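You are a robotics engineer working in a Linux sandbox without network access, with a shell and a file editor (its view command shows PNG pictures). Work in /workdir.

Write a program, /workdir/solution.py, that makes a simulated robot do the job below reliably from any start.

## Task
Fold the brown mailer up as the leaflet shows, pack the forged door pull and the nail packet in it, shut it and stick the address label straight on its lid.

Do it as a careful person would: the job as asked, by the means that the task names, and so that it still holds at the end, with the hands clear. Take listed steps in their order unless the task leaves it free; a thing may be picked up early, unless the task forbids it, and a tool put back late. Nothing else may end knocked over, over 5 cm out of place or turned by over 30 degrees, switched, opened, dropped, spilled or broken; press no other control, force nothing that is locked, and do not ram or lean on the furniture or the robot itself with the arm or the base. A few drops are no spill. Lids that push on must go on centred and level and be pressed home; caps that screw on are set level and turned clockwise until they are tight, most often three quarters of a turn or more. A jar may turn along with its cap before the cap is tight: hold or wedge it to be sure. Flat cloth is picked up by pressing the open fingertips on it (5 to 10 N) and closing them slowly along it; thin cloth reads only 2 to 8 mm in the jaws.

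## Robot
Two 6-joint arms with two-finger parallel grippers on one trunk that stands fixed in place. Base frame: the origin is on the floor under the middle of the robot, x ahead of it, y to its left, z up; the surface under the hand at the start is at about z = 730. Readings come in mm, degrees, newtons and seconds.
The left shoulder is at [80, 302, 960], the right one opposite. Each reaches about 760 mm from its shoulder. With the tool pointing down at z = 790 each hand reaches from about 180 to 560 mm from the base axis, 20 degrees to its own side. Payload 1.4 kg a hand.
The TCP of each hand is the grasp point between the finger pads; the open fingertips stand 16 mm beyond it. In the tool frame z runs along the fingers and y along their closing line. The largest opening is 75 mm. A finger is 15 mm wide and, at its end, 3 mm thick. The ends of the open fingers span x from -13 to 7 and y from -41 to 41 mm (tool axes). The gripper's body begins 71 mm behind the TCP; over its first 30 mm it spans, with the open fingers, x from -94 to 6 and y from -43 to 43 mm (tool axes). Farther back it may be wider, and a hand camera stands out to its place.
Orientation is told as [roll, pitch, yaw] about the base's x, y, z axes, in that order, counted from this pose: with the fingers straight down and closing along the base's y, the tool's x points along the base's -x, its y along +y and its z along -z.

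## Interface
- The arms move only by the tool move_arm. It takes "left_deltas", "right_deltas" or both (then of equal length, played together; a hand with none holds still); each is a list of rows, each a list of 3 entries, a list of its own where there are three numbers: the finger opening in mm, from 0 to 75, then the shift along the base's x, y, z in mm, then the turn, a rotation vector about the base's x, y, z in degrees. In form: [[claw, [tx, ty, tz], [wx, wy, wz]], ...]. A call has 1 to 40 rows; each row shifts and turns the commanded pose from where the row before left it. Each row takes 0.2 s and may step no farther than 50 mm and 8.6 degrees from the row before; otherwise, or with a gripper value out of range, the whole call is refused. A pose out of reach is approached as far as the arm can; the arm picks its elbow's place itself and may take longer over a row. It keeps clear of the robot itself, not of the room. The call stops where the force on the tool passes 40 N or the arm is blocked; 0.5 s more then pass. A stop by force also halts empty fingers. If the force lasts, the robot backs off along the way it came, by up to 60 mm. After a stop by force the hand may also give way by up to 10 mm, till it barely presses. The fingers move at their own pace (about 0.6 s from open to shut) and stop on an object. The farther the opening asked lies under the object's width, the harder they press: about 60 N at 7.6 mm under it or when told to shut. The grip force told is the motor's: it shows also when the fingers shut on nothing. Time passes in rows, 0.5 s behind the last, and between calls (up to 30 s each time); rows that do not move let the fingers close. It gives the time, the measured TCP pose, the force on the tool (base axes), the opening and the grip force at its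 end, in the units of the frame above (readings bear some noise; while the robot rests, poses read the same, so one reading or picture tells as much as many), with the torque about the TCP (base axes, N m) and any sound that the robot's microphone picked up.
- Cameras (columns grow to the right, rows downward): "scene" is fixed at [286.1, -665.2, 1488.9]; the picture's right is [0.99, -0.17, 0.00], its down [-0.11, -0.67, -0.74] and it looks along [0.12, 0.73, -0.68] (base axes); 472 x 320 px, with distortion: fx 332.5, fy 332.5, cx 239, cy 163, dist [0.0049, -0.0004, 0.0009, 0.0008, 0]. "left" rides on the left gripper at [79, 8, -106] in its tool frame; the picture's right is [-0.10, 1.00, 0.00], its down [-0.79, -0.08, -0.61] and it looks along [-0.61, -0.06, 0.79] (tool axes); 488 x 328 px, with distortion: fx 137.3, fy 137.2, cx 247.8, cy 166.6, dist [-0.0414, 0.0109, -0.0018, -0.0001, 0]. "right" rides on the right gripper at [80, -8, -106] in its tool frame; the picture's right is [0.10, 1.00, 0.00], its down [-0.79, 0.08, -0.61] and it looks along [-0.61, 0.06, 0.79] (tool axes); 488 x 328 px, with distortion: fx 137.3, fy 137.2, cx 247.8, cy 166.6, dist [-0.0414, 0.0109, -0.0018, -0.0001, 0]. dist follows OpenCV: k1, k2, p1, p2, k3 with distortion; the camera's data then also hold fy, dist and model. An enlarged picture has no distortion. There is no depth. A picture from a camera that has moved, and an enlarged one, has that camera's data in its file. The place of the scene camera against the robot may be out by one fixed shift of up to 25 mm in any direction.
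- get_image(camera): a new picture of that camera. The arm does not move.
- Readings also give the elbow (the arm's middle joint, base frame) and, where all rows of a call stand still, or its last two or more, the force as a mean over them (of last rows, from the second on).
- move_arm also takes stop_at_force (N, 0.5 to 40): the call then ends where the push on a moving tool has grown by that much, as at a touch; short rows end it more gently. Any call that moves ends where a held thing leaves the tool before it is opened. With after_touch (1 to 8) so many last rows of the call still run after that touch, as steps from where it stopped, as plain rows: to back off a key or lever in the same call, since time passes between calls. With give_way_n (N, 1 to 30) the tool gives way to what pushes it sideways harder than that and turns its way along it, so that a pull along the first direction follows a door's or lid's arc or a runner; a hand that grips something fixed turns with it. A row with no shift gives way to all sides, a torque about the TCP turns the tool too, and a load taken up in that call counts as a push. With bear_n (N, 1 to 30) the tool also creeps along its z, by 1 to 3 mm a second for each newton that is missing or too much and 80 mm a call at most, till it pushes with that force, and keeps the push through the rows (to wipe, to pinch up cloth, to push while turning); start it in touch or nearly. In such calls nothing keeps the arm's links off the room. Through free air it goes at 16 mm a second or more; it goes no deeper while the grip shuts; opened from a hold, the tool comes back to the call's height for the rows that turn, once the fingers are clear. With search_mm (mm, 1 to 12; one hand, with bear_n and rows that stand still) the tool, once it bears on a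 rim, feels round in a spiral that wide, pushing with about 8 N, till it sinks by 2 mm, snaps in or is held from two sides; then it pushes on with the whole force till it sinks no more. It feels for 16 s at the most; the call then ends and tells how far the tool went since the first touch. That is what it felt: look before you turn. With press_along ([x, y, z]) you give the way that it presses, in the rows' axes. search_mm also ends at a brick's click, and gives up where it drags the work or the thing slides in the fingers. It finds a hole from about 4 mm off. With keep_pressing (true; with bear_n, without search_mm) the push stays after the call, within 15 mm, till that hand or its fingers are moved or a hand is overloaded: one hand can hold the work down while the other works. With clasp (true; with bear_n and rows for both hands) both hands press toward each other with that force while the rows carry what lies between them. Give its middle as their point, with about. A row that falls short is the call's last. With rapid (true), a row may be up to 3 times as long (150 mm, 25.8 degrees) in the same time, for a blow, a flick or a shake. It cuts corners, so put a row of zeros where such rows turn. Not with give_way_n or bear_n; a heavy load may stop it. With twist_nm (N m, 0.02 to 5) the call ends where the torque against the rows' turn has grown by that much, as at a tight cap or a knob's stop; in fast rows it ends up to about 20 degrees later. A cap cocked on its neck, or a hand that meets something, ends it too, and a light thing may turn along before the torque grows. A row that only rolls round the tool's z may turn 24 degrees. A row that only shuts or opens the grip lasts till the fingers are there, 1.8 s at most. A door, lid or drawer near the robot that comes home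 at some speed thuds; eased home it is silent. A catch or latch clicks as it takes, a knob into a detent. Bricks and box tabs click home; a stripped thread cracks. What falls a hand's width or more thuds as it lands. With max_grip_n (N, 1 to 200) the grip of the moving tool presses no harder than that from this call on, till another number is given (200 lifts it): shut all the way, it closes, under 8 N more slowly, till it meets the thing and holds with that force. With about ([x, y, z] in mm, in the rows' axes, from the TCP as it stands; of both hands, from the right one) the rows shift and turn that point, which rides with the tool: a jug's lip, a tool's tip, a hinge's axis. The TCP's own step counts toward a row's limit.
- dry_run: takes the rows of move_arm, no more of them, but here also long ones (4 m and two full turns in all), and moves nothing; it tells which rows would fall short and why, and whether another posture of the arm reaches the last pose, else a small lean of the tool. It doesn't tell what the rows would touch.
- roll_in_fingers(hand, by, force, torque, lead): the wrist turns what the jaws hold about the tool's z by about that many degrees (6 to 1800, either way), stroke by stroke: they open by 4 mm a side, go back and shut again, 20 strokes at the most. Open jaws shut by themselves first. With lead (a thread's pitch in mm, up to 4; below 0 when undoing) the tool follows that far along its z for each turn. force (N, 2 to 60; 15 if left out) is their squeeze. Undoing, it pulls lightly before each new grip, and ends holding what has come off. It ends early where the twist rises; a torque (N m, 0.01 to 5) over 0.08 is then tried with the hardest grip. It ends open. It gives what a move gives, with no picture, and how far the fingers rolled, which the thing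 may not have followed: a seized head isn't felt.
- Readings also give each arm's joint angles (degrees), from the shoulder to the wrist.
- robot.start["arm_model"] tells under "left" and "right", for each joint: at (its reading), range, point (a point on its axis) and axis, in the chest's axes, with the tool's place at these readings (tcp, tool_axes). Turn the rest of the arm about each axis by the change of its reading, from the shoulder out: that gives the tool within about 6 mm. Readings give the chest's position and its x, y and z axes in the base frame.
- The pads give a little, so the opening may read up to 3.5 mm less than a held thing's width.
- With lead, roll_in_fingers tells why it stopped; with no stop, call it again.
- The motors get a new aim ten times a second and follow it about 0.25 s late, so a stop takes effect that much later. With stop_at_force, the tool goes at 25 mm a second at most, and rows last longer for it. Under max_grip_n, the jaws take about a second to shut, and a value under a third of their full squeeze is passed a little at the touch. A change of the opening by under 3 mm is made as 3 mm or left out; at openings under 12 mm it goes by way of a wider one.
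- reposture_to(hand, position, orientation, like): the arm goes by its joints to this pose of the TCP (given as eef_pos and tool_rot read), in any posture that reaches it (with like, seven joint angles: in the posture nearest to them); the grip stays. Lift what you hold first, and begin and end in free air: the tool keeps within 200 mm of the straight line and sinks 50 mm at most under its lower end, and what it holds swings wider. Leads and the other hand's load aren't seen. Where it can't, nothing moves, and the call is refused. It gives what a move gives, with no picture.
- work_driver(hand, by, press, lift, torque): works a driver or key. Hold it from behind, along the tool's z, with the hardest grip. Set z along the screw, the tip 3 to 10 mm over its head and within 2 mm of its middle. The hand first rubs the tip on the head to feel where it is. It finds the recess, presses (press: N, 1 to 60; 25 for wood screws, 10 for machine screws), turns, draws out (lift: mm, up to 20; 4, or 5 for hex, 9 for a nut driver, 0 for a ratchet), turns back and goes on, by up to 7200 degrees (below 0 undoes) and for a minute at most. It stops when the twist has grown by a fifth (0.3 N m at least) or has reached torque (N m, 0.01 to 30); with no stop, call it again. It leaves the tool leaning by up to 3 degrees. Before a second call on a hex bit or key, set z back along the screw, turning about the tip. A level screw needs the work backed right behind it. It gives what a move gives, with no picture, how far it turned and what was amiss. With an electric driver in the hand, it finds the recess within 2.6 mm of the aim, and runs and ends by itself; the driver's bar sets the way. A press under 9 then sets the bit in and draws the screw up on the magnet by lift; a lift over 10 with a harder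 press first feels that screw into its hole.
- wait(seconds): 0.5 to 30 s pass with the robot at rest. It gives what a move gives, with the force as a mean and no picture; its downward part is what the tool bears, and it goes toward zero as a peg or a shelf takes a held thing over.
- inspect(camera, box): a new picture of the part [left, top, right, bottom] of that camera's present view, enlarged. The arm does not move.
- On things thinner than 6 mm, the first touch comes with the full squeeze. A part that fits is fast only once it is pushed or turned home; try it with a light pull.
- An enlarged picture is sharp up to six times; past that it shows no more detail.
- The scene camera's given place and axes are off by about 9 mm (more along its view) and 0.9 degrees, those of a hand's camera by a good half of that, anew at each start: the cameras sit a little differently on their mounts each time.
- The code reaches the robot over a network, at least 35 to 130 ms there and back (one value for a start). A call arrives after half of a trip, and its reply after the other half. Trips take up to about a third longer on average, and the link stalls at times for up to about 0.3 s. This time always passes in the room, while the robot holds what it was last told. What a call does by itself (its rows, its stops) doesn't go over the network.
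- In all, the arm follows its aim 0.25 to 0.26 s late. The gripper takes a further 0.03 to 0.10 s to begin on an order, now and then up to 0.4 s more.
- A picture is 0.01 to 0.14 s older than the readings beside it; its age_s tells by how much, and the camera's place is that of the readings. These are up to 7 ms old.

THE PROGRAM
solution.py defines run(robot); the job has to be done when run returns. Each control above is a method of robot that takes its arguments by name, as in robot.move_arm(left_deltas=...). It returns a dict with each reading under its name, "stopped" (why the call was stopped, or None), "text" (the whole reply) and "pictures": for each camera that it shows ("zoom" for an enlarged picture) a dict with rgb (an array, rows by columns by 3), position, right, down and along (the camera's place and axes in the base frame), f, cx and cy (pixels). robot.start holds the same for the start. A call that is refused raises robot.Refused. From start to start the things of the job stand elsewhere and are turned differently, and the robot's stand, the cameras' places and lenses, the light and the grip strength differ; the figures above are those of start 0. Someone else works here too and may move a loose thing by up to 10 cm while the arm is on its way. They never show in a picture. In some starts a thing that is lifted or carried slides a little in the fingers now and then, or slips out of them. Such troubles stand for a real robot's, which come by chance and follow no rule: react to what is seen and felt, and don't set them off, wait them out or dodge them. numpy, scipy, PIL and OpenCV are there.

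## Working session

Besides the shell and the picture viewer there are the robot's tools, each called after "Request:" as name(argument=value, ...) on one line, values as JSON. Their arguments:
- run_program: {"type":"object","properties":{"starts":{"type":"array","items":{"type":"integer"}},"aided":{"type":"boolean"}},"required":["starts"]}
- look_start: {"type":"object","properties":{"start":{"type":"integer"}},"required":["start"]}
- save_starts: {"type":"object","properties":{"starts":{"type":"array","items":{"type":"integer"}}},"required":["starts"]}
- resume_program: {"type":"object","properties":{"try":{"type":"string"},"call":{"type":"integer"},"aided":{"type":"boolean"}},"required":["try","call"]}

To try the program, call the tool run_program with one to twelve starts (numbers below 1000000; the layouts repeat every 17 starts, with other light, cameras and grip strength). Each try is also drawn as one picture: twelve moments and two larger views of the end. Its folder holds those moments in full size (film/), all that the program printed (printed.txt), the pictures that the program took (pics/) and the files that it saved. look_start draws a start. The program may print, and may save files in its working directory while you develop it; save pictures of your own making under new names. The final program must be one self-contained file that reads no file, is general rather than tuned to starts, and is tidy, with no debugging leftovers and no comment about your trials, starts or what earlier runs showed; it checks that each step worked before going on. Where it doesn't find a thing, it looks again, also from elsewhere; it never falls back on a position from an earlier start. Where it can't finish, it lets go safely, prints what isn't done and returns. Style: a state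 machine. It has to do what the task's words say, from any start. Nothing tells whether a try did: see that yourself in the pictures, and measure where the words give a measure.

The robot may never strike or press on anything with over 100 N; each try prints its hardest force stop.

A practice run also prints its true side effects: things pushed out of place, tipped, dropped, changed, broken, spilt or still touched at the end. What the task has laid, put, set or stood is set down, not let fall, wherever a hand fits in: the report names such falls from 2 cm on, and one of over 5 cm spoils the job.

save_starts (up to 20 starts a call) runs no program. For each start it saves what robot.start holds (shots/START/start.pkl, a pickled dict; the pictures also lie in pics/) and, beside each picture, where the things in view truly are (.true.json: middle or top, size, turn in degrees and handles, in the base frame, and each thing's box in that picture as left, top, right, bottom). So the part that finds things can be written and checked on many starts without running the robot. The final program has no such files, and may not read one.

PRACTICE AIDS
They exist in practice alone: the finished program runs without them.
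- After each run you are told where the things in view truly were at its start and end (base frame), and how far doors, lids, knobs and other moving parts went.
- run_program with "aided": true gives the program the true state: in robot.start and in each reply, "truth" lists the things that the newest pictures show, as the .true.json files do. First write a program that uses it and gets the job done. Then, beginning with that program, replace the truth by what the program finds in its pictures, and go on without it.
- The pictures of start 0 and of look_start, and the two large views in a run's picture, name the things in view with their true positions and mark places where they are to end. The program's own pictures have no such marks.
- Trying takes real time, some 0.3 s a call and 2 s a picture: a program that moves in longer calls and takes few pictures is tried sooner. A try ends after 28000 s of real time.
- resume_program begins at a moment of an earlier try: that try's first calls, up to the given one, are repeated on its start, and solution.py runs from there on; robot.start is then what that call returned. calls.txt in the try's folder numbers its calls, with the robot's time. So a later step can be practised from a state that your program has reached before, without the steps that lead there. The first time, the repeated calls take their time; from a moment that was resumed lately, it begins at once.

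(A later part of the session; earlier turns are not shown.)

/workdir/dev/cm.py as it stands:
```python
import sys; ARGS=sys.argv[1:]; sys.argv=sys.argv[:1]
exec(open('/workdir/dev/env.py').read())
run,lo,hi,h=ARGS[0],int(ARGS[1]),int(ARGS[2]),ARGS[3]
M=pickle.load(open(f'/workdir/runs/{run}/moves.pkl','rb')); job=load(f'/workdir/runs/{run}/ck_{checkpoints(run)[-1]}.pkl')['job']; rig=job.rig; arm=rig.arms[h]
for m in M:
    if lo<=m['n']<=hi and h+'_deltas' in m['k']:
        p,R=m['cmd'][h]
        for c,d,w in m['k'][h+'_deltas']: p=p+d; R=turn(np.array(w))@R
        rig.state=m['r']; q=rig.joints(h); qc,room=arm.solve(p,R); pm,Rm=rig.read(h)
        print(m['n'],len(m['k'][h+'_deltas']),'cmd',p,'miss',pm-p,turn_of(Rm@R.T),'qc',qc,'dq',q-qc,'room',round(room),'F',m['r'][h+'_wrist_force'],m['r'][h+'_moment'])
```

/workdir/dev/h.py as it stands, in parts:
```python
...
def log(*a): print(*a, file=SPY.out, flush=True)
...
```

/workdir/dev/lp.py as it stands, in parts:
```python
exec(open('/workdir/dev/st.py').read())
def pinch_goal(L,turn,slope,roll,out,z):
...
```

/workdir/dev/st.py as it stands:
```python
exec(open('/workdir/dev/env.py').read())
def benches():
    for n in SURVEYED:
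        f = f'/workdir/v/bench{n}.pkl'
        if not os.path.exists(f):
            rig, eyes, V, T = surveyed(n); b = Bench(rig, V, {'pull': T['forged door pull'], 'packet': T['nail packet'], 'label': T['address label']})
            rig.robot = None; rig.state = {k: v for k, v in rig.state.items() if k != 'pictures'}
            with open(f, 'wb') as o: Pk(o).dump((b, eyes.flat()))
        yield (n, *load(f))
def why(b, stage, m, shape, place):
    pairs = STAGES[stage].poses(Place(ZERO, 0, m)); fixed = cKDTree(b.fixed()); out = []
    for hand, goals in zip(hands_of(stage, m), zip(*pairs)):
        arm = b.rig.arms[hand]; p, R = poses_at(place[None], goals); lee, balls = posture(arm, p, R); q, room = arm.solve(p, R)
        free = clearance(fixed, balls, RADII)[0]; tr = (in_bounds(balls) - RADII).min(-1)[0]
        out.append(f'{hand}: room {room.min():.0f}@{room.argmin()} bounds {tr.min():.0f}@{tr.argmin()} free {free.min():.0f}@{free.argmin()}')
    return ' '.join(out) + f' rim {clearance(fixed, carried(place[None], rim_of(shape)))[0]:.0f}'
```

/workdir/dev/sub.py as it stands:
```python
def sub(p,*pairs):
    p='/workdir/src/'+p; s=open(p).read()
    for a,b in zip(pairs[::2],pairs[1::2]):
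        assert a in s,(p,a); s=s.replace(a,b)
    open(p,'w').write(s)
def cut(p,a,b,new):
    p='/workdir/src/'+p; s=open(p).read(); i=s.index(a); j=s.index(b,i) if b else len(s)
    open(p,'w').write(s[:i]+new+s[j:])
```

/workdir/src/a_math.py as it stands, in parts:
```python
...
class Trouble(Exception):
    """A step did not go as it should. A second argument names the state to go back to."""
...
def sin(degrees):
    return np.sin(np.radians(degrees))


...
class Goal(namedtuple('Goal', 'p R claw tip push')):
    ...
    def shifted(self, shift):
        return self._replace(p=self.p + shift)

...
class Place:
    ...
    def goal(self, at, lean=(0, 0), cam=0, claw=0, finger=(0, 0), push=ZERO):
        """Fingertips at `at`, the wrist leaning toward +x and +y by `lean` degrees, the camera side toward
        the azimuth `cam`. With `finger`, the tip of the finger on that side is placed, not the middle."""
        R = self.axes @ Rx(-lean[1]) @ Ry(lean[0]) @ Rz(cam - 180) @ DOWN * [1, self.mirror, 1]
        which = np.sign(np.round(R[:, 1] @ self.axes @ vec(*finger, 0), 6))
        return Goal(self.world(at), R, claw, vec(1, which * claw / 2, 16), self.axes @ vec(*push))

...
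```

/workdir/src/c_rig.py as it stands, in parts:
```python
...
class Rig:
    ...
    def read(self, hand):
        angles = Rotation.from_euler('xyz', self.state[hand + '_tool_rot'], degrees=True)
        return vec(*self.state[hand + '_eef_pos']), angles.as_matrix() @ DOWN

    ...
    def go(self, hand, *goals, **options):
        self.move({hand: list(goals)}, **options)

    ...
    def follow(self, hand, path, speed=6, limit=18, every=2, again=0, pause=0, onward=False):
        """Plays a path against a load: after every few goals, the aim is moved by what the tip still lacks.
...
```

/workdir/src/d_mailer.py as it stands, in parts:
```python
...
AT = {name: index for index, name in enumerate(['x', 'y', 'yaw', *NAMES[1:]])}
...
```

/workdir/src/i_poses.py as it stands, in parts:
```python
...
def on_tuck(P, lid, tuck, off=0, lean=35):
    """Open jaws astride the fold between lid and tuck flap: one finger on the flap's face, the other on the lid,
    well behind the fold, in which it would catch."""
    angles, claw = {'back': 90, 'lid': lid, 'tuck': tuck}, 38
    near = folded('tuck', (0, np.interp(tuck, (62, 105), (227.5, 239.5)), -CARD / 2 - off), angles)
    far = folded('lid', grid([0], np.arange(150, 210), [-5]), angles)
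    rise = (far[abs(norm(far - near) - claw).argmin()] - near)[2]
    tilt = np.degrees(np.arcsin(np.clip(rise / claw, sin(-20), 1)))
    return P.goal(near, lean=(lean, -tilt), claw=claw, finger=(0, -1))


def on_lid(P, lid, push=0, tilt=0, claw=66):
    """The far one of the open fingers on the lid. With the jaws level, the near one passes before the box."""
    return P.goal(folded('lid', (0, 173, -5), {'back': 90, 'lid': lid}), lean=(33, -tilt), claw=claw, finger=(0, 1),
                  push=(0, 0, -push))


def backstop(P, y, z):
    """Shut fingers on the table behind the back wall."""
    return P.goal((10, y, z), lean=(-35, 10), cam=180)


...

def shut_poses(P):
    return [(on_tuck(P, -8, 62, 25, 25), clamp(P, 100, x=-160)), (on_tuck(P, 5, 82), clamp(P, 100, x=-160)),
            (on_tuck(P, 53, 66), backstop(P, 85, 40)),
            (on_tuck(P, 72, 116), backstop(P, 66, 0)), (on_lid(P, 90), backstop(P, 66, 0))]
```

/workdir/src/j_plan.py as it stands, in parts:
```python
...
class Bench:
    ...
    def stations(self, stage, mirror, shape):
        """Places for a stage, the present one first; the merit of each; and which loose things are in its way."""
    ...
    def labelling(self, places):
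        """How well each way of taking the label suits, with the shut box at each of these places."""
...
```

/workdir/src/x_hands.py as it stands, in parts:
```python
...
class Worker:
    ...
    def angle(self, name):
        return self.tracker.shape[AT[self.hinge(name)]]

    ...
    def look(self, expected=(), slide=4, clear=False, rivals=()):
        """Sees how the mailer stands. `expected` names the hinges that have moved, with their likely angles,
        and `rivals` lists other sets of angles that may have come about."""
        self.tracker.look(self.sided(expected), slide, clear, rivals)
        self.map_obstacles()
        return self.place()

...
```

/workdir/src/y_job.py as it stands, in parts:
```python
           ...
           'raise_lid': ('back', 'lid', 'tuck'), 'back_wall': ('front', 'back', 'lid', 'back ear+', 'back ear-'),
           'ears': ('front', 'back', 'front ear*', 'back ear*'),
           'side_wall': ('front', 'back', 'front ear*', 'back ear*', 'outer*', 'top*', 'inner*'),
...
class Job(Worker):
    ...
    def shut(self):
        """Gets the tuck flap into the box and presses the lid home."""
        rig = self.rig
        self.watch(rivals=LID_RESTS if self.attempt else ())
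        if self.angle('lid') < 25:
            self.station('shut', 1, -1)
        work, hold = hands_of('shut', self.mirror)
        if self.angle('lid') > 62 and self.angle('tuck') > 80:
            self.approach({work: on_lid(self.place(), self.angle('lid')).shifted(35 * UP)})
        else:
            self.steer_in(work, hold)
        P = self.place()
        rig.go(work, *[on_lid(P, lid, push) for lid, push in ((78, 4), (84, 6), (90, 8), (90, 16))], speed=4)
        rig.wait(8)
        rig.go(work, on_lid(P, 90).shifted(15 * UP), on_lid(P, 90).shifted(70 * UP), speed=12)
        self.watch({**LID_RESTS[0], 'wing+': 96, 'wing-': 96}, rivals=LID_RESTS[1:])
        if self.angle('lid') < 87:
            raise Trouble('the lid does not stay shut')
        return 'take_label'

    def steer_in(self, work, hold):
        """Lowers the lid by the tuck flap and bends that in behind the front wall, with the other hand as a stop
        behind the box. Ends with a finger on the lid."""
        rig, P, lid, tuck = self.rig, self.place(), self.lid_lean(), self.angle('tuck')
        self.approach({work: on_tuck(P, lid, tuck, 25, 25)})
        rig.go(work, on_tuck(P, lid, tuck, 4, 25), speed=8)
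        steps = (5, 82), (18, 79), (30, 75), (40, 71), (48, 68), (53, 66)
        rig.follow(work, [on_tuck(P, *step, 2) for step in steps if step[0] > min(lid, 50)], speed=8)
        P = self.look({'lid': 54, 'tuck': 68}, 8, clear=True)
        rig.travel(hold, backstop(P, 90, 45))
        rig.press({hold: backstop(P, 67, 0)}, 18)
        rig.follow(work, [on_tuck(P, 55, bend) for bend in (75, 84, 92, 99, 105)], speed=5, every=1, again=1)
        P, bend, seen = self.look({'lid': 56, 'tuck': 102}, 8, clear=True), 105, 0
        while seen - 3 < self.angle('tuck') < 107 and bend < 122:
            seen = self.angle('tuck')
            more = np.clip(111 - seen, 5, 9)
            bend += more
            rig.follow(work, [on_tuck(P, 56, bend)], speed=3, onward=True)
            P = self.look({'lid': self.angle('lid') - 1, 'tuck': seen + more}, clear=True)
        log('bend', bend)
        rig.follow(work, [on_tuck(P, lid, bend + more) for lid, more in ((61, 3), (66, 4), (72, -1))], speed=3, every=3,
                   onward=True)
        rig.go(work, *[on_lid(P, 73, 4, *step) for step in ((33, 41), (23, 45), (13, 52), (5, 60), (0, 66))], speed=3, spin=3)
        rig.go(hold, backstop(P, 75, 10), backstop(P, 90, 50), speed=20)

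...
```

Request:
resume_program(try="088_start23", call=724, aided=true)

```text
start 23: the program ran to its end; ended at 1383 s after 40 calls; force stops 0; side effects: none; picture: runs/092_start23/film.png
truly, at the start (base frame, mm): brown mailer middle [431.0, -50.0, 731.0], turned -57.0 degrees; forged door pull middle [513.0, 173.0, 744.0], turned 11.0 degrees; brown mailer inside top [435.0, -48.0, 733.0], turned -57.0 degrees; nail packet middle [330.0, 217.0, 739.0], turned -38.0 degrees; address label middle [514.0, -289.0, 805.0], turned -121.0 degrees; brown mailer left inner wall middle [337.0, 93.0, 731.0], turned to 0.0 degrees (shut 90.0, open 0.0); brown mailer left wall top middle [353.0, 69.0, 731.0], turned to 0.0 degrees (shut 90.0, open 0.0); brown mailer left outer wall middle [369.0, 45.0, 731.0], turned to -0.0 degrees (shut 90.0, open 0.0); brown mailer left front ear middle [306.0, -2.0, 731.0], turned to -0.0 degrees (shut 90.0, open 0.0); brown mailer left back ear middle [437.0, 83.0, 731.0], turned to 0.0 degrees (shut 90.0, open 0.0); brown mailer front wall middle [365.0, -94.0, 731.0], turned to 0.0 degrees (shut 90.0, open 0.0); brown mailer left lid wing middle [512.0, 117.0, 731.0], turned to 0.0 degrees (shut 90.0, open 0.0); brown mailer back wall middle [498.0, -6.0, 731.0], turned to -0.0 degrees (shut 90.0, open 0.0); brown mailer right front ear middle [425.0, -184.0, 731.0], turned to -0.0 degrees (shut 90.0, open 0.0); brown mailer lid middle [563.0, 36.0, 731.0], turned to -0.0 degrees (shut 90.0, open 0.0); brown mailer right outer wall middle [494.0, -145.0, 731.0], turned to -0.0 degrees (shut 90.0, open 0.0)
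truly, at the end (base frame, mm): brown mailer middle [381.0, -33.0, 731.0], turned -66.0 degrees; forged door pull middle [363.0, -44.0, 747.0], turned -66.0 degrees; brown mailer inside top [385.0, -32.0, 733.0], turned -66.0 degrees; nail packet middle [396.0, -24.0, 742.0], turned -67.0 degrees; address label middle [514.0, -289.0, 805.0], turned -121.0 degrees; brown mailer tuck flap middle [368.0, -39.0, 876.0], turned to 65.2 degrees (shut 90.0, open 0.0); brown mailer lid middle [409.0, -21.0, 830.0], turned to 24.5 degrees (shut 90.0, open 0.0); brown mailer left lid wing middle [363.0, 41.0, 823.0], turned to 95.0 degrees (shut 90.0, open 0.0); brown mailer left wall top middle [347.0, 45.0, 782.0], turned to 91.4 degrees (shut 90.0, open 0.0); brown mailer right lid wing middle [423.0, -97.0, 823.0], turned to 94.2 degrees (shut 90.0, open 0.0); brown mailer front wall middle [331.0, -55.0, 757.0], turned to 89.4 degrees (shut 90.0, open 0.0); brown mailer left inner wall middle [349.0, 41.0, 757.0], turned to 87.8 degrees (shut 90.0, open 0.0); brown mailer left outer wall middle [346.0, 48.0, 757.0], turned to 89.5 degrees (shut 90.0, open 0.0); brown mailer back wall middle [430.0, -12.0, 757.0], turned to 91.3 degrees (shut 90.0, open 0.0); brown mailer right wall top middle [415.0, -111.0, 783.0], turned to 88.5 degrees (shut 90.0, open 0.0); brown mailer right front ear middle [387.0, -123.0, 756.0], turned to 89.5 degrees (shut 90.0, open 0.0)
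truly, parts that move: brown mailer left inner wall turns from 90 (shut) to 0 (open) degrees: 0 at the start, 0 to 87.8 on the way, 87.8 at the end; brown mailer left wall top turns from 90 (shut) to 0 (open) degrees: 0 at the start, 0 to 91.5 on the way, 91.4 at the end; brown mailer left outer wall turns from 90 (shut) to 0 (open) degrees: -0 at the start, -0 to 89.5 on the way, 89.5 at the end; brown mailer left front ear turns from 90 (shut) to 0 (open) degrees: -0 at the start, -0 to -0 on the way, -0 at the end; brown mailer left back ear turns from 90 (shut) to 0 (open) degrees: 0 at the start, 0 to 89.5 on the way, 89.5 at the end; brown mailer front wall turns from 90 (shut) to 0 (open) degrees: 0 at the start, 0 to 89.6 on the way, 89.4 at the end; brown mailer left lid wing turns from 90 (shut) to 0 (open) degrees: 0 at the start, 0 to 95.1 on the way, 95 at the end; brown mailer back wall turns from 90 (shut) to 0 (open) degrees: -0 at the start, -0 to 91.5 on the way, 91.3 at the end
shut: a pose is out of the right hand's reach
shut @764 cpu 11 wall 61
```

```bash
cd /workdir && cat > sh <<'EOF'
#!/bin/bash
# ./sh RUN : compact trace of the shut state
awk '/== shut/{f=1} /== take_label/{f=0} f' runs/$1/trace.txt | grep -E "^#|bend|TROUBLE" | sed -E 's/ fr[0-9]+ ba[0-9]+//; s/ fe\+.*ERR/ ERR/; s/ flap//; s/ +/ /g; s/\[ /[/g' | tail -n +${2:-1} | tr '\n' ';'; echo
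EOF
chmod +x sh; ./sh 092_start23 3 | sed -E 's/tips \[[^]]*\]//g'; python3 dev/tp.py 092_start23 | head -1
```

```text
#746 watch (388,-33,-66) tu56 ERR [1.1 0.7 0. ] 0.80 ;#749 [382. -34.] -67.0  [-64 -33 253];#751 [382. -34.] -67.0  [-64 -33 253];#753 [382. -34.] -66.0 lid:21 tuck:72  [-64 -33 253];#755 [382. -34.] -66.0 lid:36 tuck:79  [-64 -33 253];#757 [382. -34.] -66.0 lid:49  [-64 -33 252];#760 steer_in (388,-33,-65) li49 tu77 ERR [0.7 0.7 -1.2] 0.70 ;TROUBLE shut Trouble("a pose is out of the right hand's reach");
start23 (49,77) tip[-45 108] r20 n2 far3
```

```bash
cd /workdir && export OMP_NUM_THREADS=1 && cat > dev/ss.py <<'EOF'
"""best shut stations over all layouts"""
exec(open('/workdir/dev/st.py').read())
only=[int(a) for a in sys.argv[1:]]
for n,b,flat in benches():
    if only and n not in only: continue
    b.places={'label':b.places['label']}; shape=flat.copy(); shape[:3]=(400,40,-90)
    for k,v in {'front':90,'back':90,'lid':-3,'tuck':58,'wing+':95,'wing-':95,**{k.replace('*',m):a for m in '+-' for k,a in {'front ear*':89.5,'back ear*':89.5,'outer*':89.5,'top*':87,'inner*':92}.items()}}.items(): shape[AT[k]]=v
    out=[]
    for m in (1,-1):
        pl,me,_=b.stations('shut',m,shape); k=me.argmax(); lab=b.labelling(pl[k][None]); p=max(lab,key=lab.get)
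        out.append((me[k],f"m{m} {pl[k].round().astype(int)} {me[k]:.0f} lab {p.hand[0]}{p.turn}/{p.slope} {lab[p][0]:.0f}",why(b,'shut',m,shape,pl[k])))
    out.sort(reverse=True); print(n,out[0][1],'|',out[1][1].split(' lab')[0],out[0][2] if only else '',flush=True)
EOF
python3 dev/ss.py 6 0 3 12
```

```text
0 m1 [ 387   47 -117] -4 lab l65/12 8 | m-1 [367 -27 283] -16 right: room 3@0 bounds -5@3 free 35@0 left: room -2@2 bounds 149@0 free 35@0 rim 85
3 m-1 [380 -47 297] -24 lab l95/22 -14 | m1 [ 367   20 -103] -31 left: room 7@0 bounds -11@3 free 35@0 right: room 2@0 bounds 151@0 free 35@0 rim 85
6 m1 [ 380   47 -117] -3 lab r85/17 7 | m-1 [387 -33 294] -4 right: room 7@0 bounds -11@3 free 35@0 left: room 1@0 bounds 151@0 free 35@0 rim 85
12 m-1 [380 -47 297] -7 lab r65/37 3 | m1 [ 387   33 -114] -19 left: room 7@0 bounds -11@3 free 35@0 right: room 2@0 bounds 151@0 free 25@0 rim 85
```

```bash
cd /workdir && export OMP_NUM_THREADS=1 && python3 - <<'EOF'
exec(open('/workdir/dev/sub.py').read())
sub('i_poses.py',"tilt = np.degrees(np.arcsin(np.clip(rise / claw, sin(-20), 1)))","tilt = np.clip(np.degrees(np.arcsin(rise / claw)), np.interp(lid, (-5, 20), (5, -14)), 34)")
cut('i_poses.py',"def shut_poses",None,'''def shut_poses(P):
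    idle = P.goal((-220, 0, 120), lean=(-30, -10), cam=180)
    return [(on_tuck(P, -8, 62, 25, 25), idle), (on_tuck(P, 5, 82), idle), (on_tuck(P, 18, 79), idle),
            (on_tuck(P, 53, 66), backstop(P, 90, 45)), (on_tuck(P, 72, 116), backstop(P, 66, 0)),
            (on_lid(P, 90), backstop(P, 90, 45))]
''')
EOF
sed -i 's/np.arcsin(rise \/ claw)/np.arcsin(np.clip(rise \/ claw, -1, 1))/' src/i_poses.py; python3 dev/ss.py 6 0 3 12
```

```text
0 m-1 [393  40 265] 13 lab l65/12 8 | m1 [393   7 -90] 13 left: room 23@0 bounds 22@4 free 35@0 right: room 20@3 bounds 106@0 free 35@0 rim 85
3 m-1 [393  40 265] -9 lab l95/22 -14 | m1 [393   7 -90] -9 left: room 23@0 bounds 22@4 free 35@0 right: room 20@3 bounds 106@0 free 35@0 rim 81
6 m-1 [393  40 265] 13 lab r65/12 8 | m1 [393   7 -90] 13 left: room 23@0 bounds 22@4 free 35@0 right: room 20@3 bounds 106@0 free 35@0 rim 85
12 m-1 [393  40 265] 8 lab r65/37 3 | m1 [393   7 -90] 8 left: room 23@0 bounds 22@4 free 35@0 right: room 20@3 bounds 106@0 free 35@0 rim 85
```

```bash
cd /workdir && STOP=take_label TRIES=1 SNAP="'shut',621,629,'scene'" TRUTH=0 ./b 088_start23 724
```

```text
undefined T0 in save
undefined T0 in run
```

Request:
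resume_program(try="088_start23", call=724, aided=true)

```text
start 23: the program ran to its end; ended at 1438 s after 88 calls; force stops 0; side effects: none; picture: runs/093_start23/film.png
truly, at the start (base frame, mm): brown mailer middle [431.0, -50.0, 731.0], turned -57.0 degrees; forged door pull middle [513.0, 173.0, 744.0], turned 11.0 degrees; brown mailer inside top [435.0, -48.0, 733.0], turned -57.0 degrees; nail packet middle [330.0, 217.0, 739.0], turned -38.0 degrees; address label middle [514.0, -289.0, 805.0], turned -121.0 degrees; brown mailer left inner wall middle [337.0, 93.0, 731.0], turned to 0.0 degrees (shut 90.0, open 0.0); brown mailer left wall top middle [353.0, 69.0, 731.0], turned to 0.0 degrees (shut 90.0, open 0.0); brown mailer left outer wall middle [369.0, 45.0, 731.0], turned to -0.0 degrees (shut 90.0, open 0.0); brown mailer left front ear middle [306.0, -2.0, 731.0], turned to -0.0 degrees (shut 90.0, open 0.0); brown mailer left back ear middle [437.0, 83.0, 731.0], turned to 0.0 degrees (shut 90.0, open 0.0); brown mailer front wall middle [365.0, -94.0, 731.0], turned to 0.0 degrees (shut 90.0, open 0.0); brown mailer left lid wing middle [512.0, 117.0, 731.0], turned to 0.0 degrees (shut 90.0, open 0.0); brown mailer back wall middle [498.0, -6.0, 731.0], turned to -0.0 degrees (shut 90.0, open 0.0); brown mailer right front ear middle [425.0, -184.0, 731.0], turned to -0.0 degrees (shut 90.0, open 0.0); brown mailer lid middle [563.0, 36.0, 731.0], turned to -0.0 degrees (shut 90.0, open 0.0); brown mailer right outer wall middle [494.0, -145.0, 731.0], turned to -0.0 degrees (shut 90.0, open 0.0)
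truly, at the end (base frame, mm): brown mailer middle [382.0, 53.0, 731.0], turned -95.0 degrees; forged door pull middle [361.0, 52.0, 747.0], turned -95.0 degrees; nail packet middle [401.0, 54.0, 742.0], turned -95.0 degrees; address label middle [514.0, -289.0, 805.0], turned -121.0 degrees; brown mailer tuck flap middle [331.0, 57.0, 834.0], turned to 62.4 degrees (shut 90.0, open 0.0); brown mailer right lid wing middle [374.0, -22.0, 799.0], turned to 94.1 degrees (shut 90.0, open 0.0); brown mailer lid middle [393.0, 52.0, 813.0], turned to 52.7 degrees (shut 90.0, open 0.0); brown mailer right wall top middle [375.0, -32.0, 783.0], turned to 88.5 degrees (shut 90.0, open 0.0); brown mailer left lid wing middle [388.0, 128.0, 799.0], turned to 95.0 degrees (shut 90.0, open 0.0); brown mailer left wall top middle [390.0, 138.0, 782.0], turned to 91.4 degrees (shut 90.0, open 0.0); brown mailer right outer wall middle [374.0, -35.0, 757.0], turned to 89.5 degrees (shut 90.0, open 0.0); brown mailer front wall middle [329.0, 58.0, 757.0], turned to 90.9 degrees (shut 90.0, open 0.0); brown mailer left inner wall middle [389.0, 134.0, 757.0], turned to 87.8 degrees (shut 90.0, open 0.0); brown mailer back wall middle [435.0, 48.0, 757.0], turned to 91.2 degrees (shut 90.0, open 0.0); brown mailer left outer wall middle [390.0, 141.0, 757.0], turned to 89.5 degrees (shut 90.0, open 0.0); label feeder middle [565.0, -321.0, 767.0], turned -121.0 degrees
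truly, parts that move: brown mailer left inner wall turns from 90 (shut) to 0 (open) degrees: 0 at the start, 0 to 87.8 on the way, 87.8 at the end; brown mailer left wall top turns from 90 (shut) to 0 (open) degrees: 0 at the start, 0 to 91.5 on the way, 91.4 at the end; brown mailer left outer wall turns from 90 (shut) to 0 (open) degrees: -0 at the start, -0 to 89.5 on the way, 89.5 at the end; brown mailer left front ear turns from 90 (shut) to 0 (open) degrees: -0 at the start, -0 to 89.5 on the way, 89.5 at the end; brown mailer left back ear turns from 90 (shut) to 0 (open) degrees: 0 at the start, 0 to 89.5 on the way, 89.5 at the end; brown mailer front wall turns from 90 (shut) to 0 (open) degrees: 0 at the start, 0 to 91.5 on the way, 90.9 at the end; brown mailer left lid wing turns from 90 (shut) to 0 (open) degrees: 0 at the start, 0 to 95.1 on the way, 95 at the end; brown mailer back wall turns from 90 (shut) to 0 (open) degrees: -0 at the start, -0 to 91.5 on the way, 91.2 at the end
shut: the lid does not stay shut
shut @812 cpu 25 wall 144
```

```bash
cd /workdir && ./sh 093_start23 3 | sed -E 's/tips \[[^]]*\]//g'; python3 dev/tp.py 093_start23 | head -1
```

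```text
#746 watch (393,51,-95) tu56 ERR [1. -0.3 -0.2] 0.79 ;#749 [388. 50.] -96.0  [-69 -81 233];#751 [388. 50.] -96.0  [-69 -81 233];#753 [388. 50.] -96.0 lid:19 tuck:73  [-69 -81 234];#755 [388. 50.] -96.0 lid:36  [-69 -81 234];#757 [388. 50.] -96.0 lid:50 tuck:70  [-69 -81 234];#760 steer_in (393,51,-95) li50 tu70 ERR [-0.4 -1.3 -0.6] 0.64 ;#763 [388. 50.] -96.0  [-62 -72 221];#765 [388. 50.] -96.0  [11 88 40];#767 [388. 50.] -96.0  [8 65 9];#769 [388. 50.] -96.0  [7 66 -2];#771 [388. 50.] -96.0 lid:55 tuck:74  [7 66 -3];#773 [388. 50.] -96.0 tuck:84  [7 65 -3];#775 [388. 50.] -96.0 tuck:91  [7 65 -3];#777 [388. 50.] -96.0 tuck:99  [7 65 -3];#779 [388. 50.] -96.0 tuck:108  [7 65 -3];#781 [388. 50.] -96.0 tuck:109  [7 65 -3];#784 steer_in (393,51,-95) li55 tu109 ERR [1.7 -0.9 0.1] 0.68 ;#786 [388. 50.] -96.0 tuck:118  [5 63 -3];#789 steer_in (393,51,-95) li54 tu118 ERR [1.9 -0.1 0. ] 0.63 ;bend 110.0;#791 [388. 50.] -96.0 lid:66 tuck:127  [5 63 -3];#793 [385. 52.] -96.0 lid:64 tuck:76  [5 63 -3];#795 [385. 52.] -96.0  [5 63 -3];#797 [385. 52.] -96.0 front wall:91 lid:86 tuck:49  [10 94 48];#799 [385. 51.] -96.0 tuck:44  [8 91 48];#801 [382. 53.] -95.0 lid:53 tuck:62  [8 90 48];#804 [382. 53.] -95.0  [-1 92 62];#807 [382. 53.] -95.0  [-75 25 168];#810 watch (387,54,-94) li53 tu62 ERR [1.7 0.2 -0.3] 0.74 ;TROUBLE shut Trouble('the lid does not stay shut');
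start23 (50,70) tip[-48 109] r21 n2 far3 | (55,109) tip[-41  84] r27 n0 far8 | (54,118) tip[-36  82] r29 n-1 far8
```

```bash
cd /workdir && export OMP_NUM_THREADS=1 && python3 - <<'EOF'
exec(open('/workdir/dev/sub.py').read())
cut('y_job.py',"        P, bend, seen =","        rig.go(hold, backstop(P, 75, 10)",'''        for inward in (0, 4, 8):
            if inward:
                rig.follow(work, [on_tuck(P, 55, 105).shifted(inward * P.axes[:, 1])], speed=3, onward=True)
            P = self.look({'lid': 55, 'tuck': 106}, 8, clear=True)
            if self.angle('tuck') > 102:
                break
        log('bend', inward)
        if self.angle('tuck') < 90:
            raise Trouble('the tuck flap does not bend in')
        down = on_tuck(P, 60, 108), on_tuck(P, 65, 110), on_lid(P, 70, 0, 26, 38), on_lid(P, 76, 0, 15, 38)
        rig.follow(work, [goal.shifted(inward * P.axes[:, 1]) for goal in down], speed=3, onward=True)
        rig.go(work, on_lid(P, 81, 4, 2, 42), on_lid(P, 83, 4), speed=3, spin=3)
''')
sub('y_job.py',"((78, 4), (84, 6), (90, 8), (90, 16))","((84, 6), (90, 8), (90, 16))")
sub('i_poses.py',"on_tuck(P, 72, 116)","on_tuck(P, 65, 110)")
EOF
cat src/x_hands.py src/y_job.py | grep -n "def shut\|def steer_in\|def take_label"; STOP=take_label TRIES=1 SNAP="'shut',621,629,'scene'" TRUTH=0 ./b 088_start23 724
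```

```text
614:    def shut(self):
634:    def steer_in(self, work, hold):
660:    def take_label(self):
undefined T0 in save
undefined T0 in run
```

Request:
resume_program(try="088_start23", call=724, aided=true)

```text
start 23: the program ran to its end; ended at 1438 s after 85 calls; force stops 0; side effects: none; picture: runs/094_start23/film.png
truly, at the start (base frame, mm): brown mailer middle [431.0, -50.0, 731.0], turned -57.0 degrees; forged door pull middle [513.0, 173.0, 744.0], turned 11.0 degrees; brown mailer inside top [435.0, -48.0, 733.0], turned -57.0 degrees; nail packet middle [330.0, 217.0, 739.0], turned -38.0 degrees; address label middle [514.0, -289.0, 805.0], turned -121.0 degrees; brown mailer left inner wall middle [337.0, 93.0, 731.0], turned to 0.0 degrees (shut 90.0, open 0.0); brown mailer left wall top middle [353.0, 69.0, 731.0], turned to 0.0 degrees (shut 90.0, open 0.0); brown mailer left outer wall middle [369.0, 45.0, 731.0], turned to -0.0 degrees (shut 90.0, open 0.0); brown mailer left front ear middle [306.0, -2.0, 731.0], turned to -0.0 degrees (shut 90.0, open 0.0); brown mailer left back ear middle [437.0, 83.0, 731.0], turned to 0.0 degrees (shut 90.0, open 0.0); brown mailer front wall middle [365.0, -94.0, 731.0], turned to 0.0 degrees (shut 90.0, open 0.0); brown mailer left lid wing middle [512.0, 117.0, 731.0], turned to 0.0 degrees (shut 90.0, open 0.0); brown mailer back wall middle [498.0, -6.0, 731.0], turned to -0.0 degrees (shut 90.0, open 0.0); brown mailer right front ear middle [425.0, -184.0, 731.0], turned to -0.0 degrees (shut 90.0, open 0.0); brown mailer lid middle [563.0, 36.0, 731.0], turned to -0.0 degrees (shut 90.0, open 0.0); brown mailer right outer wall middle [494.0, -145.0,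 731.0], turned to -0.0 degrees (shut 90.0, open 0.0)
truly, at the end (base frame, mm): brown mailer middle [376.0, 54.0, 731.0], turned -95.0 degrees; forged door pull middle [356.0, 53.0, 747.0], turned -96.0 degrees; nail packet middle [396.0, 55.0, 742.0], turned -96.0 degrees; address label middle [514.0, -289.0, 805.0], turned -121.0 degrees; brown mailer tuck flap middle [325.0, 59.0, 834.0], turned to 63.4 degrees (shut 90.0, open 0.0); brown mailer right lid wing middle [368.0, -21.0, 799.0], turned to 94.1 degrees (shut 90.0, open 0.0); brown mailer lid middle [387.0, 53.0, 813.0], turned to 52.7 degrees (shut 90.0, open 0.0); brown mailer right wall top middle [369.0, -31.0, 783.0], turned to 88.4 degrees (shut 90.0, open 0.0); brown mailer left lid wing middle [382.0, 130.0, 799.0], turned to 95.0 degrees (shut 90.0, open 0.0); brown mailer left wall top middle [384.0, 139.0, 782.0], turned to 91.3 degrees (shut 90.0, open 0.0); brown mailer right outer wall middle [368.0, -34.0, 757.0], turned to 89.5 degrees (shut 90.0, open 0.0); brown mailer front wall middle [323.0, 59.0, 757.0], turned to 90.9 degrees (shut 90.0, open 0.0); brown mailer left inner wall middle [384.0, 135.0, 757.0], turned to 87.9 degrees (shut 90.0, open 0.0); brown mailer left outer wall middle [385.0, 143.0, 757.0], turned to 89.5 degrees (shut 90.0, open 0.0); brown mailer back wall middle [430.0, 49.0, 757.0], turned to 91.3 degrees (shut 90.0, open 0.0); label feeder middle [565.0, -321.0, 767.0], turned -121.0 degrees
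truly, parts that move: brown mailer left inner wall turns from 90 (shut) to 0 (open) degrees: 0 at the start, 0 to 87.9 on the way, 87.9 at the end; brown mailer left wall top turns from 90 (shut) to 0 (open) degrees: 0 at the start, 0 to 91.5 on the way, 91.3 at the end; brown mailer left outer wall turns from 90 (shut) to 0 (open) degrees: -0 at the start, -0 to 89.5 on the way, 89.5 at the end; brown mailer left front ear turns from 90 (shut) to 0 (open) degrees: -0 at the start, -0 to 89.5 on the way, 89.5 at the end; brown mailer left back ear turns from 90 (shut) to 0 (open) degrees: 0 at the start, 0 to 89.5 on the way, 89.5 at the end; brown mailer front wall turns from 90 (shut) to 0 (open) degrees: 0 at the start, 0 to 91.5 on the way, 90.9 at the end; brown mailer left lid wing turns from 90 (shut) to 0 (open) degrees: 0 at the start, 0 to 95.1 on the way, 95 at the end; brown mailer back wall turns from 90 (shut) to 0 (open) degrees: -0 at the start, -0 to 91.5 on the way, 91.3 at the end
shut: the lid does not stay shut
shut @809 cpu 27 wall 142
```

```bash
cd /workdir && ./sh 094_start23 17; tail -22 runs/094_start23/trace.txt | grep -v "^#" | cut -c1-110 | head -9
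```

```text
#777 [389. 51.] -96.0 tuck:98 tips [0 -51 90] [6 66 -3];#779 [389. 51.] -96.0 tuck:106 tips [1 -48 85] [6 66 -3];#781 [389. 51.] -96.0 tuck:109 tips [1 -44 83] [6 66 -3];#784 steer_in (394,52,-95) li54 tu109 ERR [0.7 -1. 0.4] 0.72 ;bend 0;#786 [389. 51.] -96.0 lid:67 tuck:112 tips [0 -43 85] [5 64 -3];#788 [389. 50.] -96.0 lid:48 tuck:135 tips [1 -13 83] [5 64 -3];#790 [380. 53.] -95.0 lid:74 tuck:74 tips [-6 24 92] [5 64 -3];#792 [380. 53.] -95.0 tips [-4 -5 66] [5 64 -3];#794 [377. 54.] -95.0 front wall:91 lid:86 tuck:49 tips [-4 -6 66] [11 94 51];#796 [377. 54.] -95.0 tuck:46 tips [0 -12 53] [9 92 52];#798 [376. 54.] -95.0 lid:53 tuck:63 tips [0 -12 52] [9 92 51];#801 [376. 54.] -95.0 tips [-2 -12 126] [1 95 65];#804 [376. 54.] -95.0 tips [6 -47 139] [-78 20 165];#807 watch (381,55,-94) li53 tu63 ERR [2. 0.7 -0.5] 0.72 ;TROUBLE shut Trouble('the lid does not stay shut');
787 1401s move_arm shut:624/steer_in:656 lF[-5  3  3] g38.4 rF[-2 -4 14] g0.0  
789 1405s move_arm shut:624/steer_in:657 lF[ 6 -2  1] g66.5 rF[-2 -4 14] g0.0  
791 1406s move_arm shut:624/steer_in:658 lF[ 6 -2  0] g66.5 rF[-11  -5   0] g0.0  
793 1409s move_arm step:755/shut:626 lF[-1  2 20] g66.2 rF[-10  -5   0] g0.0  
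795 1418s wait step:755/shut:627 lF[-2  2 19] g66.2 rF[-7 -3  1] g0.0  
797 1420s move_arm step:755/shut:628 lF[ 0  0 -4] g66.2 rF[-7 -2  1] g0.0  
800 1424s move_arm watch:69/face:78 lF[ 0 -1 -3] g66.2 rF[ 0 -1 -2] g74.8  
803 1426s move_arm watch:69/face:78 lF[ 0  0 -4] g75.0 rF[1 1 0] g74.8  
TROUBLE shut Trouble('the lid does not stay shut')
```

```bash
cd /workdir && export OMP_NUM_THREADS=1 && python3 dev/cm.py 094_start23 770 790 left | sed -E 's/ qc \[[^]]*\]//; s/ +/ /g'; sed -n 108,124p src/b_arm.py
```

```text
770 2 cmd [357.1 64.9 851. ] miss [-7.2 -2.9 -5.9] [-0.1 1.7 -0.5] dq [ 0.6 0.8 0.3 0.1 -0.9 0.5] room 53 F [3.4, -1.2, 0.8] [0.02, 0.1, -0.09]
772 2 cmd [359.6 64.1 850.9] miss [-10. -3.1 -7.8] [ 0.3 2.8 -0.3] dq [ 0.8 1.2 -0.2 1. -1. 1.1] room 47 F [3.2, -1.2, 0.5] [-0.02, 0.16, -0.04]
774 1 cmd [362.9 63.8 850.3] miss [-12.6 -2.3 -8.8] [-0.1 3.7 0.1] dq [ 0.7 0.9 0.1 1.3 -1.4 2. ] room 42 F [3.0, -1.3, 0.1] [0.01, 0.22, -0.01]
776 1 cmd [365.5 63.2 849.1] miss [-14.5 -1.9 -10.9] [ 0.2 4.2 -0. ] dq [ 0.8 0.9 0.1 1.8 -1.3 2.2] room 37 F [0.1, -0.1, 1.0] [0.02, 0.19, -0.02]
778 1 cmd [368.3 62.5 848.7] miss [-14.2 -1.3 -12.1] [ 0.1 4.2 -0.1] dq [ 0.7 0.9 0.2 1.7 -1.4 2.1] room 34 F [0.1, 0.0, 1.3] [-0.03, 0.22, -0.01]
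780 1 cmd [368.8 61.7 850.4] miss [-12.2 -1.3 -11.8] [-0. 3.3 0.1] dq [ 0.7 1. 0.7 0.3 -0.9 2.1] room 35 F [-2.3, 2.1, -0.7] [-0.01, 0.16, -0.05]
785 8 cmd [366.3 62.5 829.5] miss [-13.8 -0.9 -12.1] [ 0.1 3.9 -0.3] dq [ 0.7 0.9 0.3 1.4 -1.4 1.9] room 30 F [-2.9, 1.7, 5.6] [0.03, 0.24, -0.04]
787 4 cmd [367.9 59.5 826.1] miss [ 8.7 -7.8 2.3] [-1. -3. 0.1] dq [ 0.7 0.4 0.3 -3.8 1.2 0.3] room 48 F [-5.1, 3.4, 3.2] [0.05, -0.23, 0.02]
789 13 cmd [336.1 68. 811.8] miss [ 13.4 -10.7 -0.8] [-1.5 -4.1 -0.7] dq [ 0.7 0.6 0.1 -4.8 0.9 -0.3] room 55 F [5.7, -1.7, 0.9] [-0.02, -0.24, 0.02]
    def truly(self, q, errors, load=ZERO):
        """Where the tool truly is at these readings."""
        p, R = self.forward(self.bent(q, errors, load))[:2]
        swing, middle = turn(errors[..., ROOT][..., 3:]), vec(380, 0, TABLE)
        return apply(swing, p - middle) + middle + errors[..., ROOT][..., :3], swing @ R

    def aimed(self, goal):
        """The pose that is read when the tool truly is at a goal."""
        p, R = goal.tcp(), goal.R
        for _ in range(4):
            q, room = self.solve(p, R)
            if room < -15:
                raise Trouble('a pose is out of reach')
            got, axes = self.truly(q, self.errors)
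            p, R = p + goal.tcp() - got, goal.R @ axes.T @ R
        return p, R
```

```bash
cd /workdir && export OMP_NUM_THREADS=1 && python3 - <<'EOF'
exec(open('/workdir/dev/sub.py').read())
cut('y_job.py',"        for inward in (0, 4, 8):","        rig.go(hold, backstop(P, 75, 10)",'''        for inward in (0, 4, 8):
            if inward:
                rig.follow(work, [guiding(P, inward - 43, 84)], speed=3, onward=True)
            P = self.look({'lid': 56, 'tuck': 106}, 8, clear=True)
            if self.angle('tuck') > 102:
                break
        log('bend', inward)
        if self.angle('tuck') < 90:
            raise Trouble('the tuck flap does not bend in')
        steps = (-42.5, 78), (-42.5, 72), (-43, 66), (-45, 61), (-47, 57)
        rig.follow(work, [guiding(P, y + inward, z) for y, z in steps], speed=3, every=1, onward=True)
        rig.go(work, on_lid(P, 80, 4, 10, 40), on_lid(P, 83, 4), speed=3, spin=3)
''')
sub('i_poses.py',"on_tuck(P, 65, 110)","guiding(P, -47, 57)","(5, -14)), 34)","(5, -14)), 25)","(0, 173, -5)","(0, 177, -5)",
"def on_lid(",'''def guiding(P, y, z):
    """The near one of the open fingers guides the tuck flap past the front wall as the far one takes the lid down."""
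    return P.goal((0, y, z), lean=(35, -25), claw=38, finger=(0, -1))


def on_lid(''')
EOF
STOP=take_label TRIES=1 SNAP="'shut',621,629,'scene'" TRUTH=0 ./b 088_start23 724
```

```text
undefined T0 in save
undefined T0 in run
```

Request:
resume_program(try="088_start23", call=724, aided=true)

```text
start 23: the program ran to its end; ended at 1438 s after 95 calls; force stops 0; side effects: none; picture: runs/095_start23/film.png
truly, at the start (base frame, mm): brown mailer middle [431.0, -50.0, 731.0], turned -57.0 degrees; forged door pull middle [513.0, 173.0, 744.0], turned 11.0 degrees; brown mailer inside top [435.0, -48.0, 733.0], turned -57.0 degrees; nail packet middle [330.0, 217.0, 739.0], turned -38.0 degrees; address label middle [514.0, -289.0, 805.0], turned -121.0 degrees; brown mailer left inner wall middle [337.0, 93.0, 731.0], turned to 0.0 degrees (shut 90.0, open 0.0); brown mailer left wall top middle [353.0, 69.0, 731.0], turned to 0.0 degrees (shut 90.0, open 0.0); brown mailer left outer wall middle [369.0, 45.0, 731.0], turned to -0.0 degrees (shut 90.0, open 0.0); brown mailer left front ear middle [306.0, -2.0, 731.0], turned to -0.0 degrees (shut 90.0, open 0.0); brown mailer left back ear middle [437.0, 83.0, 731.0], turned to 0.0 degrees (shut 90.0, open 0.0); brown mailer front wall middle [365.0, -94.0, 731.0], turned to 0.0 degrees (shut 90.0, open 0.0); brown mailer left lid wing middle [512.0, 117.0, 731.0], turned to 0.0 degrees (shut 90.0, open 0.0); brown mailer back wall middle [498.0, -6.0, 731.0], turned to -0.0 degrees (shut 90.0, open 0.0); brown mailer right front ear middle [425.0, -184.0, 731.0], turned to -0.0 degrees (shut 90.0, open 0.0); brown mailer lid middle [563.0, 36.0, 731.0], turned to -0.0 degrees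 (shut 90.0, open 0.0); brown mailer right outer wall middle [494.0, -145.0, 731.0], turned to -0.0 degrees (shut 90.0, open 0.0)
truly, at the end (base frame, mm): brown mailer middle [364.0, 41.0, 731.0], turned -90.0 degrees; forged door pull middle [343.0, 39.0, 747.0], turned -91.0 degrees; address label middle [514.0, -289.0, 805.0], turned -121.0 degrees; brown mailer right wall top middle [363.0, -44.0, 783.0], turned to 88.4 degrees (shut 90.0, open 0.0); brown mailer lid middle [364.0, 41.0, 780.0], turned to 91.0 degrees (shut 90.0, open 0.0); brown mailer right lid wing middle [363.0, -34.0, 762.0], turned to 94.1 degrees (shut 90.0, open 0.0); brown mailer left wall top middle [365.0, 127.0, 782.0], turned to 91.4 degrees (shut 90.0, open 0.0); brown mailer right outer wall middle [363.0, -47.0, 757.0], turned to 89.4 degrees (shut 90.0, open 0.0); brown mailer left lid wing middle [365.0, 117.0, 762.0], turned to 95.0 degrees (shut 90.0, open 0.0); brown mailer front wall middle [310.0, 42.0, 757.0], turned to 89.0 degrees (shut 90.0, open 0.0); brown mailer tuck flap middle [313.0, 42.0, 756.0], turned to 88.5 degrees (shut 90.0, open 0.0); brown mailer left inner wall middle [365.0, 123.0, 757.0], turned to 87.8 degrees (shut 90.0, open 0.0); brown mailer left outer wall middle [365.0, 130.0, 757.0], turned to 89.4 degrees (shut 90.0, open 0.0); brown mailer back wall middle [417.0, 41.0, 757.0], turned to 91.5 degrees (shut 90.0, open 0.0); label feeder middle [565.0, -321.0, 767.0], turned -121.0 degrees; mailer leaflet middle [792.0, 68.0, 863.0], turned -94.0 degrees
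truly, parts that move: brown mailer left inner wall turns from 90 (shut) to 0 (open) degrees: 0 at the start, 0 to 87.8 on the way, 87.8 at the end; brown mailer left wall top turns from 90 (shut) to 0 (open) degrees: 0 at the start, 0 to 91.5 on the way, 91.4 at the end; brown mailer left outer wall turns from 90 (shut) to 0 (open) degrees: -0 at the start, -0 to 89.5 on the way, 89.4 at the end; brown mailer left front ear turns from 90 (shut) to 0 (open) degrees: -0 at the start, -0 to 89.5 on the way, 89.4 at the end; brown mailer left back ear turns from 90 (shut) to 0 (open) degrees: 0 at the start, 0 to 89.5 on the way, 89.5 at the end; brown mailer front wall turns from 90 (shut) to 0 (open) degrees: 0 at the start, 0 to 89.7 on the way, 89 at the end; brown mailer left lid wing turns from 90 (shut) to 0 (open) degrees: 0 at the start, 0 to 95.1 on the way, 95 at the end; brown mailer back wall turns from 90 (shut) to 0 (open) degrees: -0 at the start, -0 to 91.5 on the way, 91.5 at the end
take_label @819 cpu 28 wall 167
```

```bash
cd /workdir && ./sh 095_start23 17
```

```text
#776 [375. 38.] -90.0 tuck:89 tips [2 -55 92] [7 66 -3];#778 [375. 38.] -90.0 tuck:99 tips [1 -51 89] [7 66 -3];#780 [375. 38.] -90.0 tuck:105 tips [2 -47 85] [7 66 -3];#782 [375. 38.] -90.0 tips [2 -42 83] [7 66 -3];#785 steer_in (380,39,-89) li55 tu106 ERR [1.4 0.9 -0.5] 0.69 tuck:-6 ;#787 [375. 38.] -90.0 lid:53 tuck:117 tips [-2 -45 84] [4 64 -3];#790 steer_in (380,39,-89) li53 tu117 ERR [1.8 0.7 -0.4] 0.69 ;bend 4;#792 [375. 38.] -90.0 tuck:120 tips [-1 -39 84] [4 64 -3];#794 [375. 38.] -90.0 lid:56 tuck:123 tips [-3 -37 79] [4 64 -3];#796 [375. 38.] -90.0 lid:60 tuck:126 tips [-3 -36 73] [4 64 -3];#798 [375. 38.] -90.0 lid:62 tips [-3 -36 68] [4 64 -3];#800 [375. 38.] -90.0 lid:66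 tips [-3 -38 65] [4 64 -3];#802 [367. 40.] -91.0 lid:76 tuck:100 tips [-3 8 82] [4 64 -3];#804 [367. 40.] -91.0 tips [-2 -9 65] [4 64 -3];#806 [365. 41.] -90.0 lid:91 tuck:88 tips [-2 -9 65] [11 91 45];#808 [365. 41.] -90.0 tips [2 -19 50] [10 89 45];#810 [364. 41.] -90.0 tips [2 -19 50] [10 89 46];#813 [364. 41.] -90.0 tips [-1 -20 127] [2 91 60];#816 [364. 41.] -90.0 tips [7 -54 141] [-78 12 164];#819 watch (369,42,-89) li91 tu88 ERR [1.2 0.6 -0.9] 0.75 wing-:-22 BAD;
```

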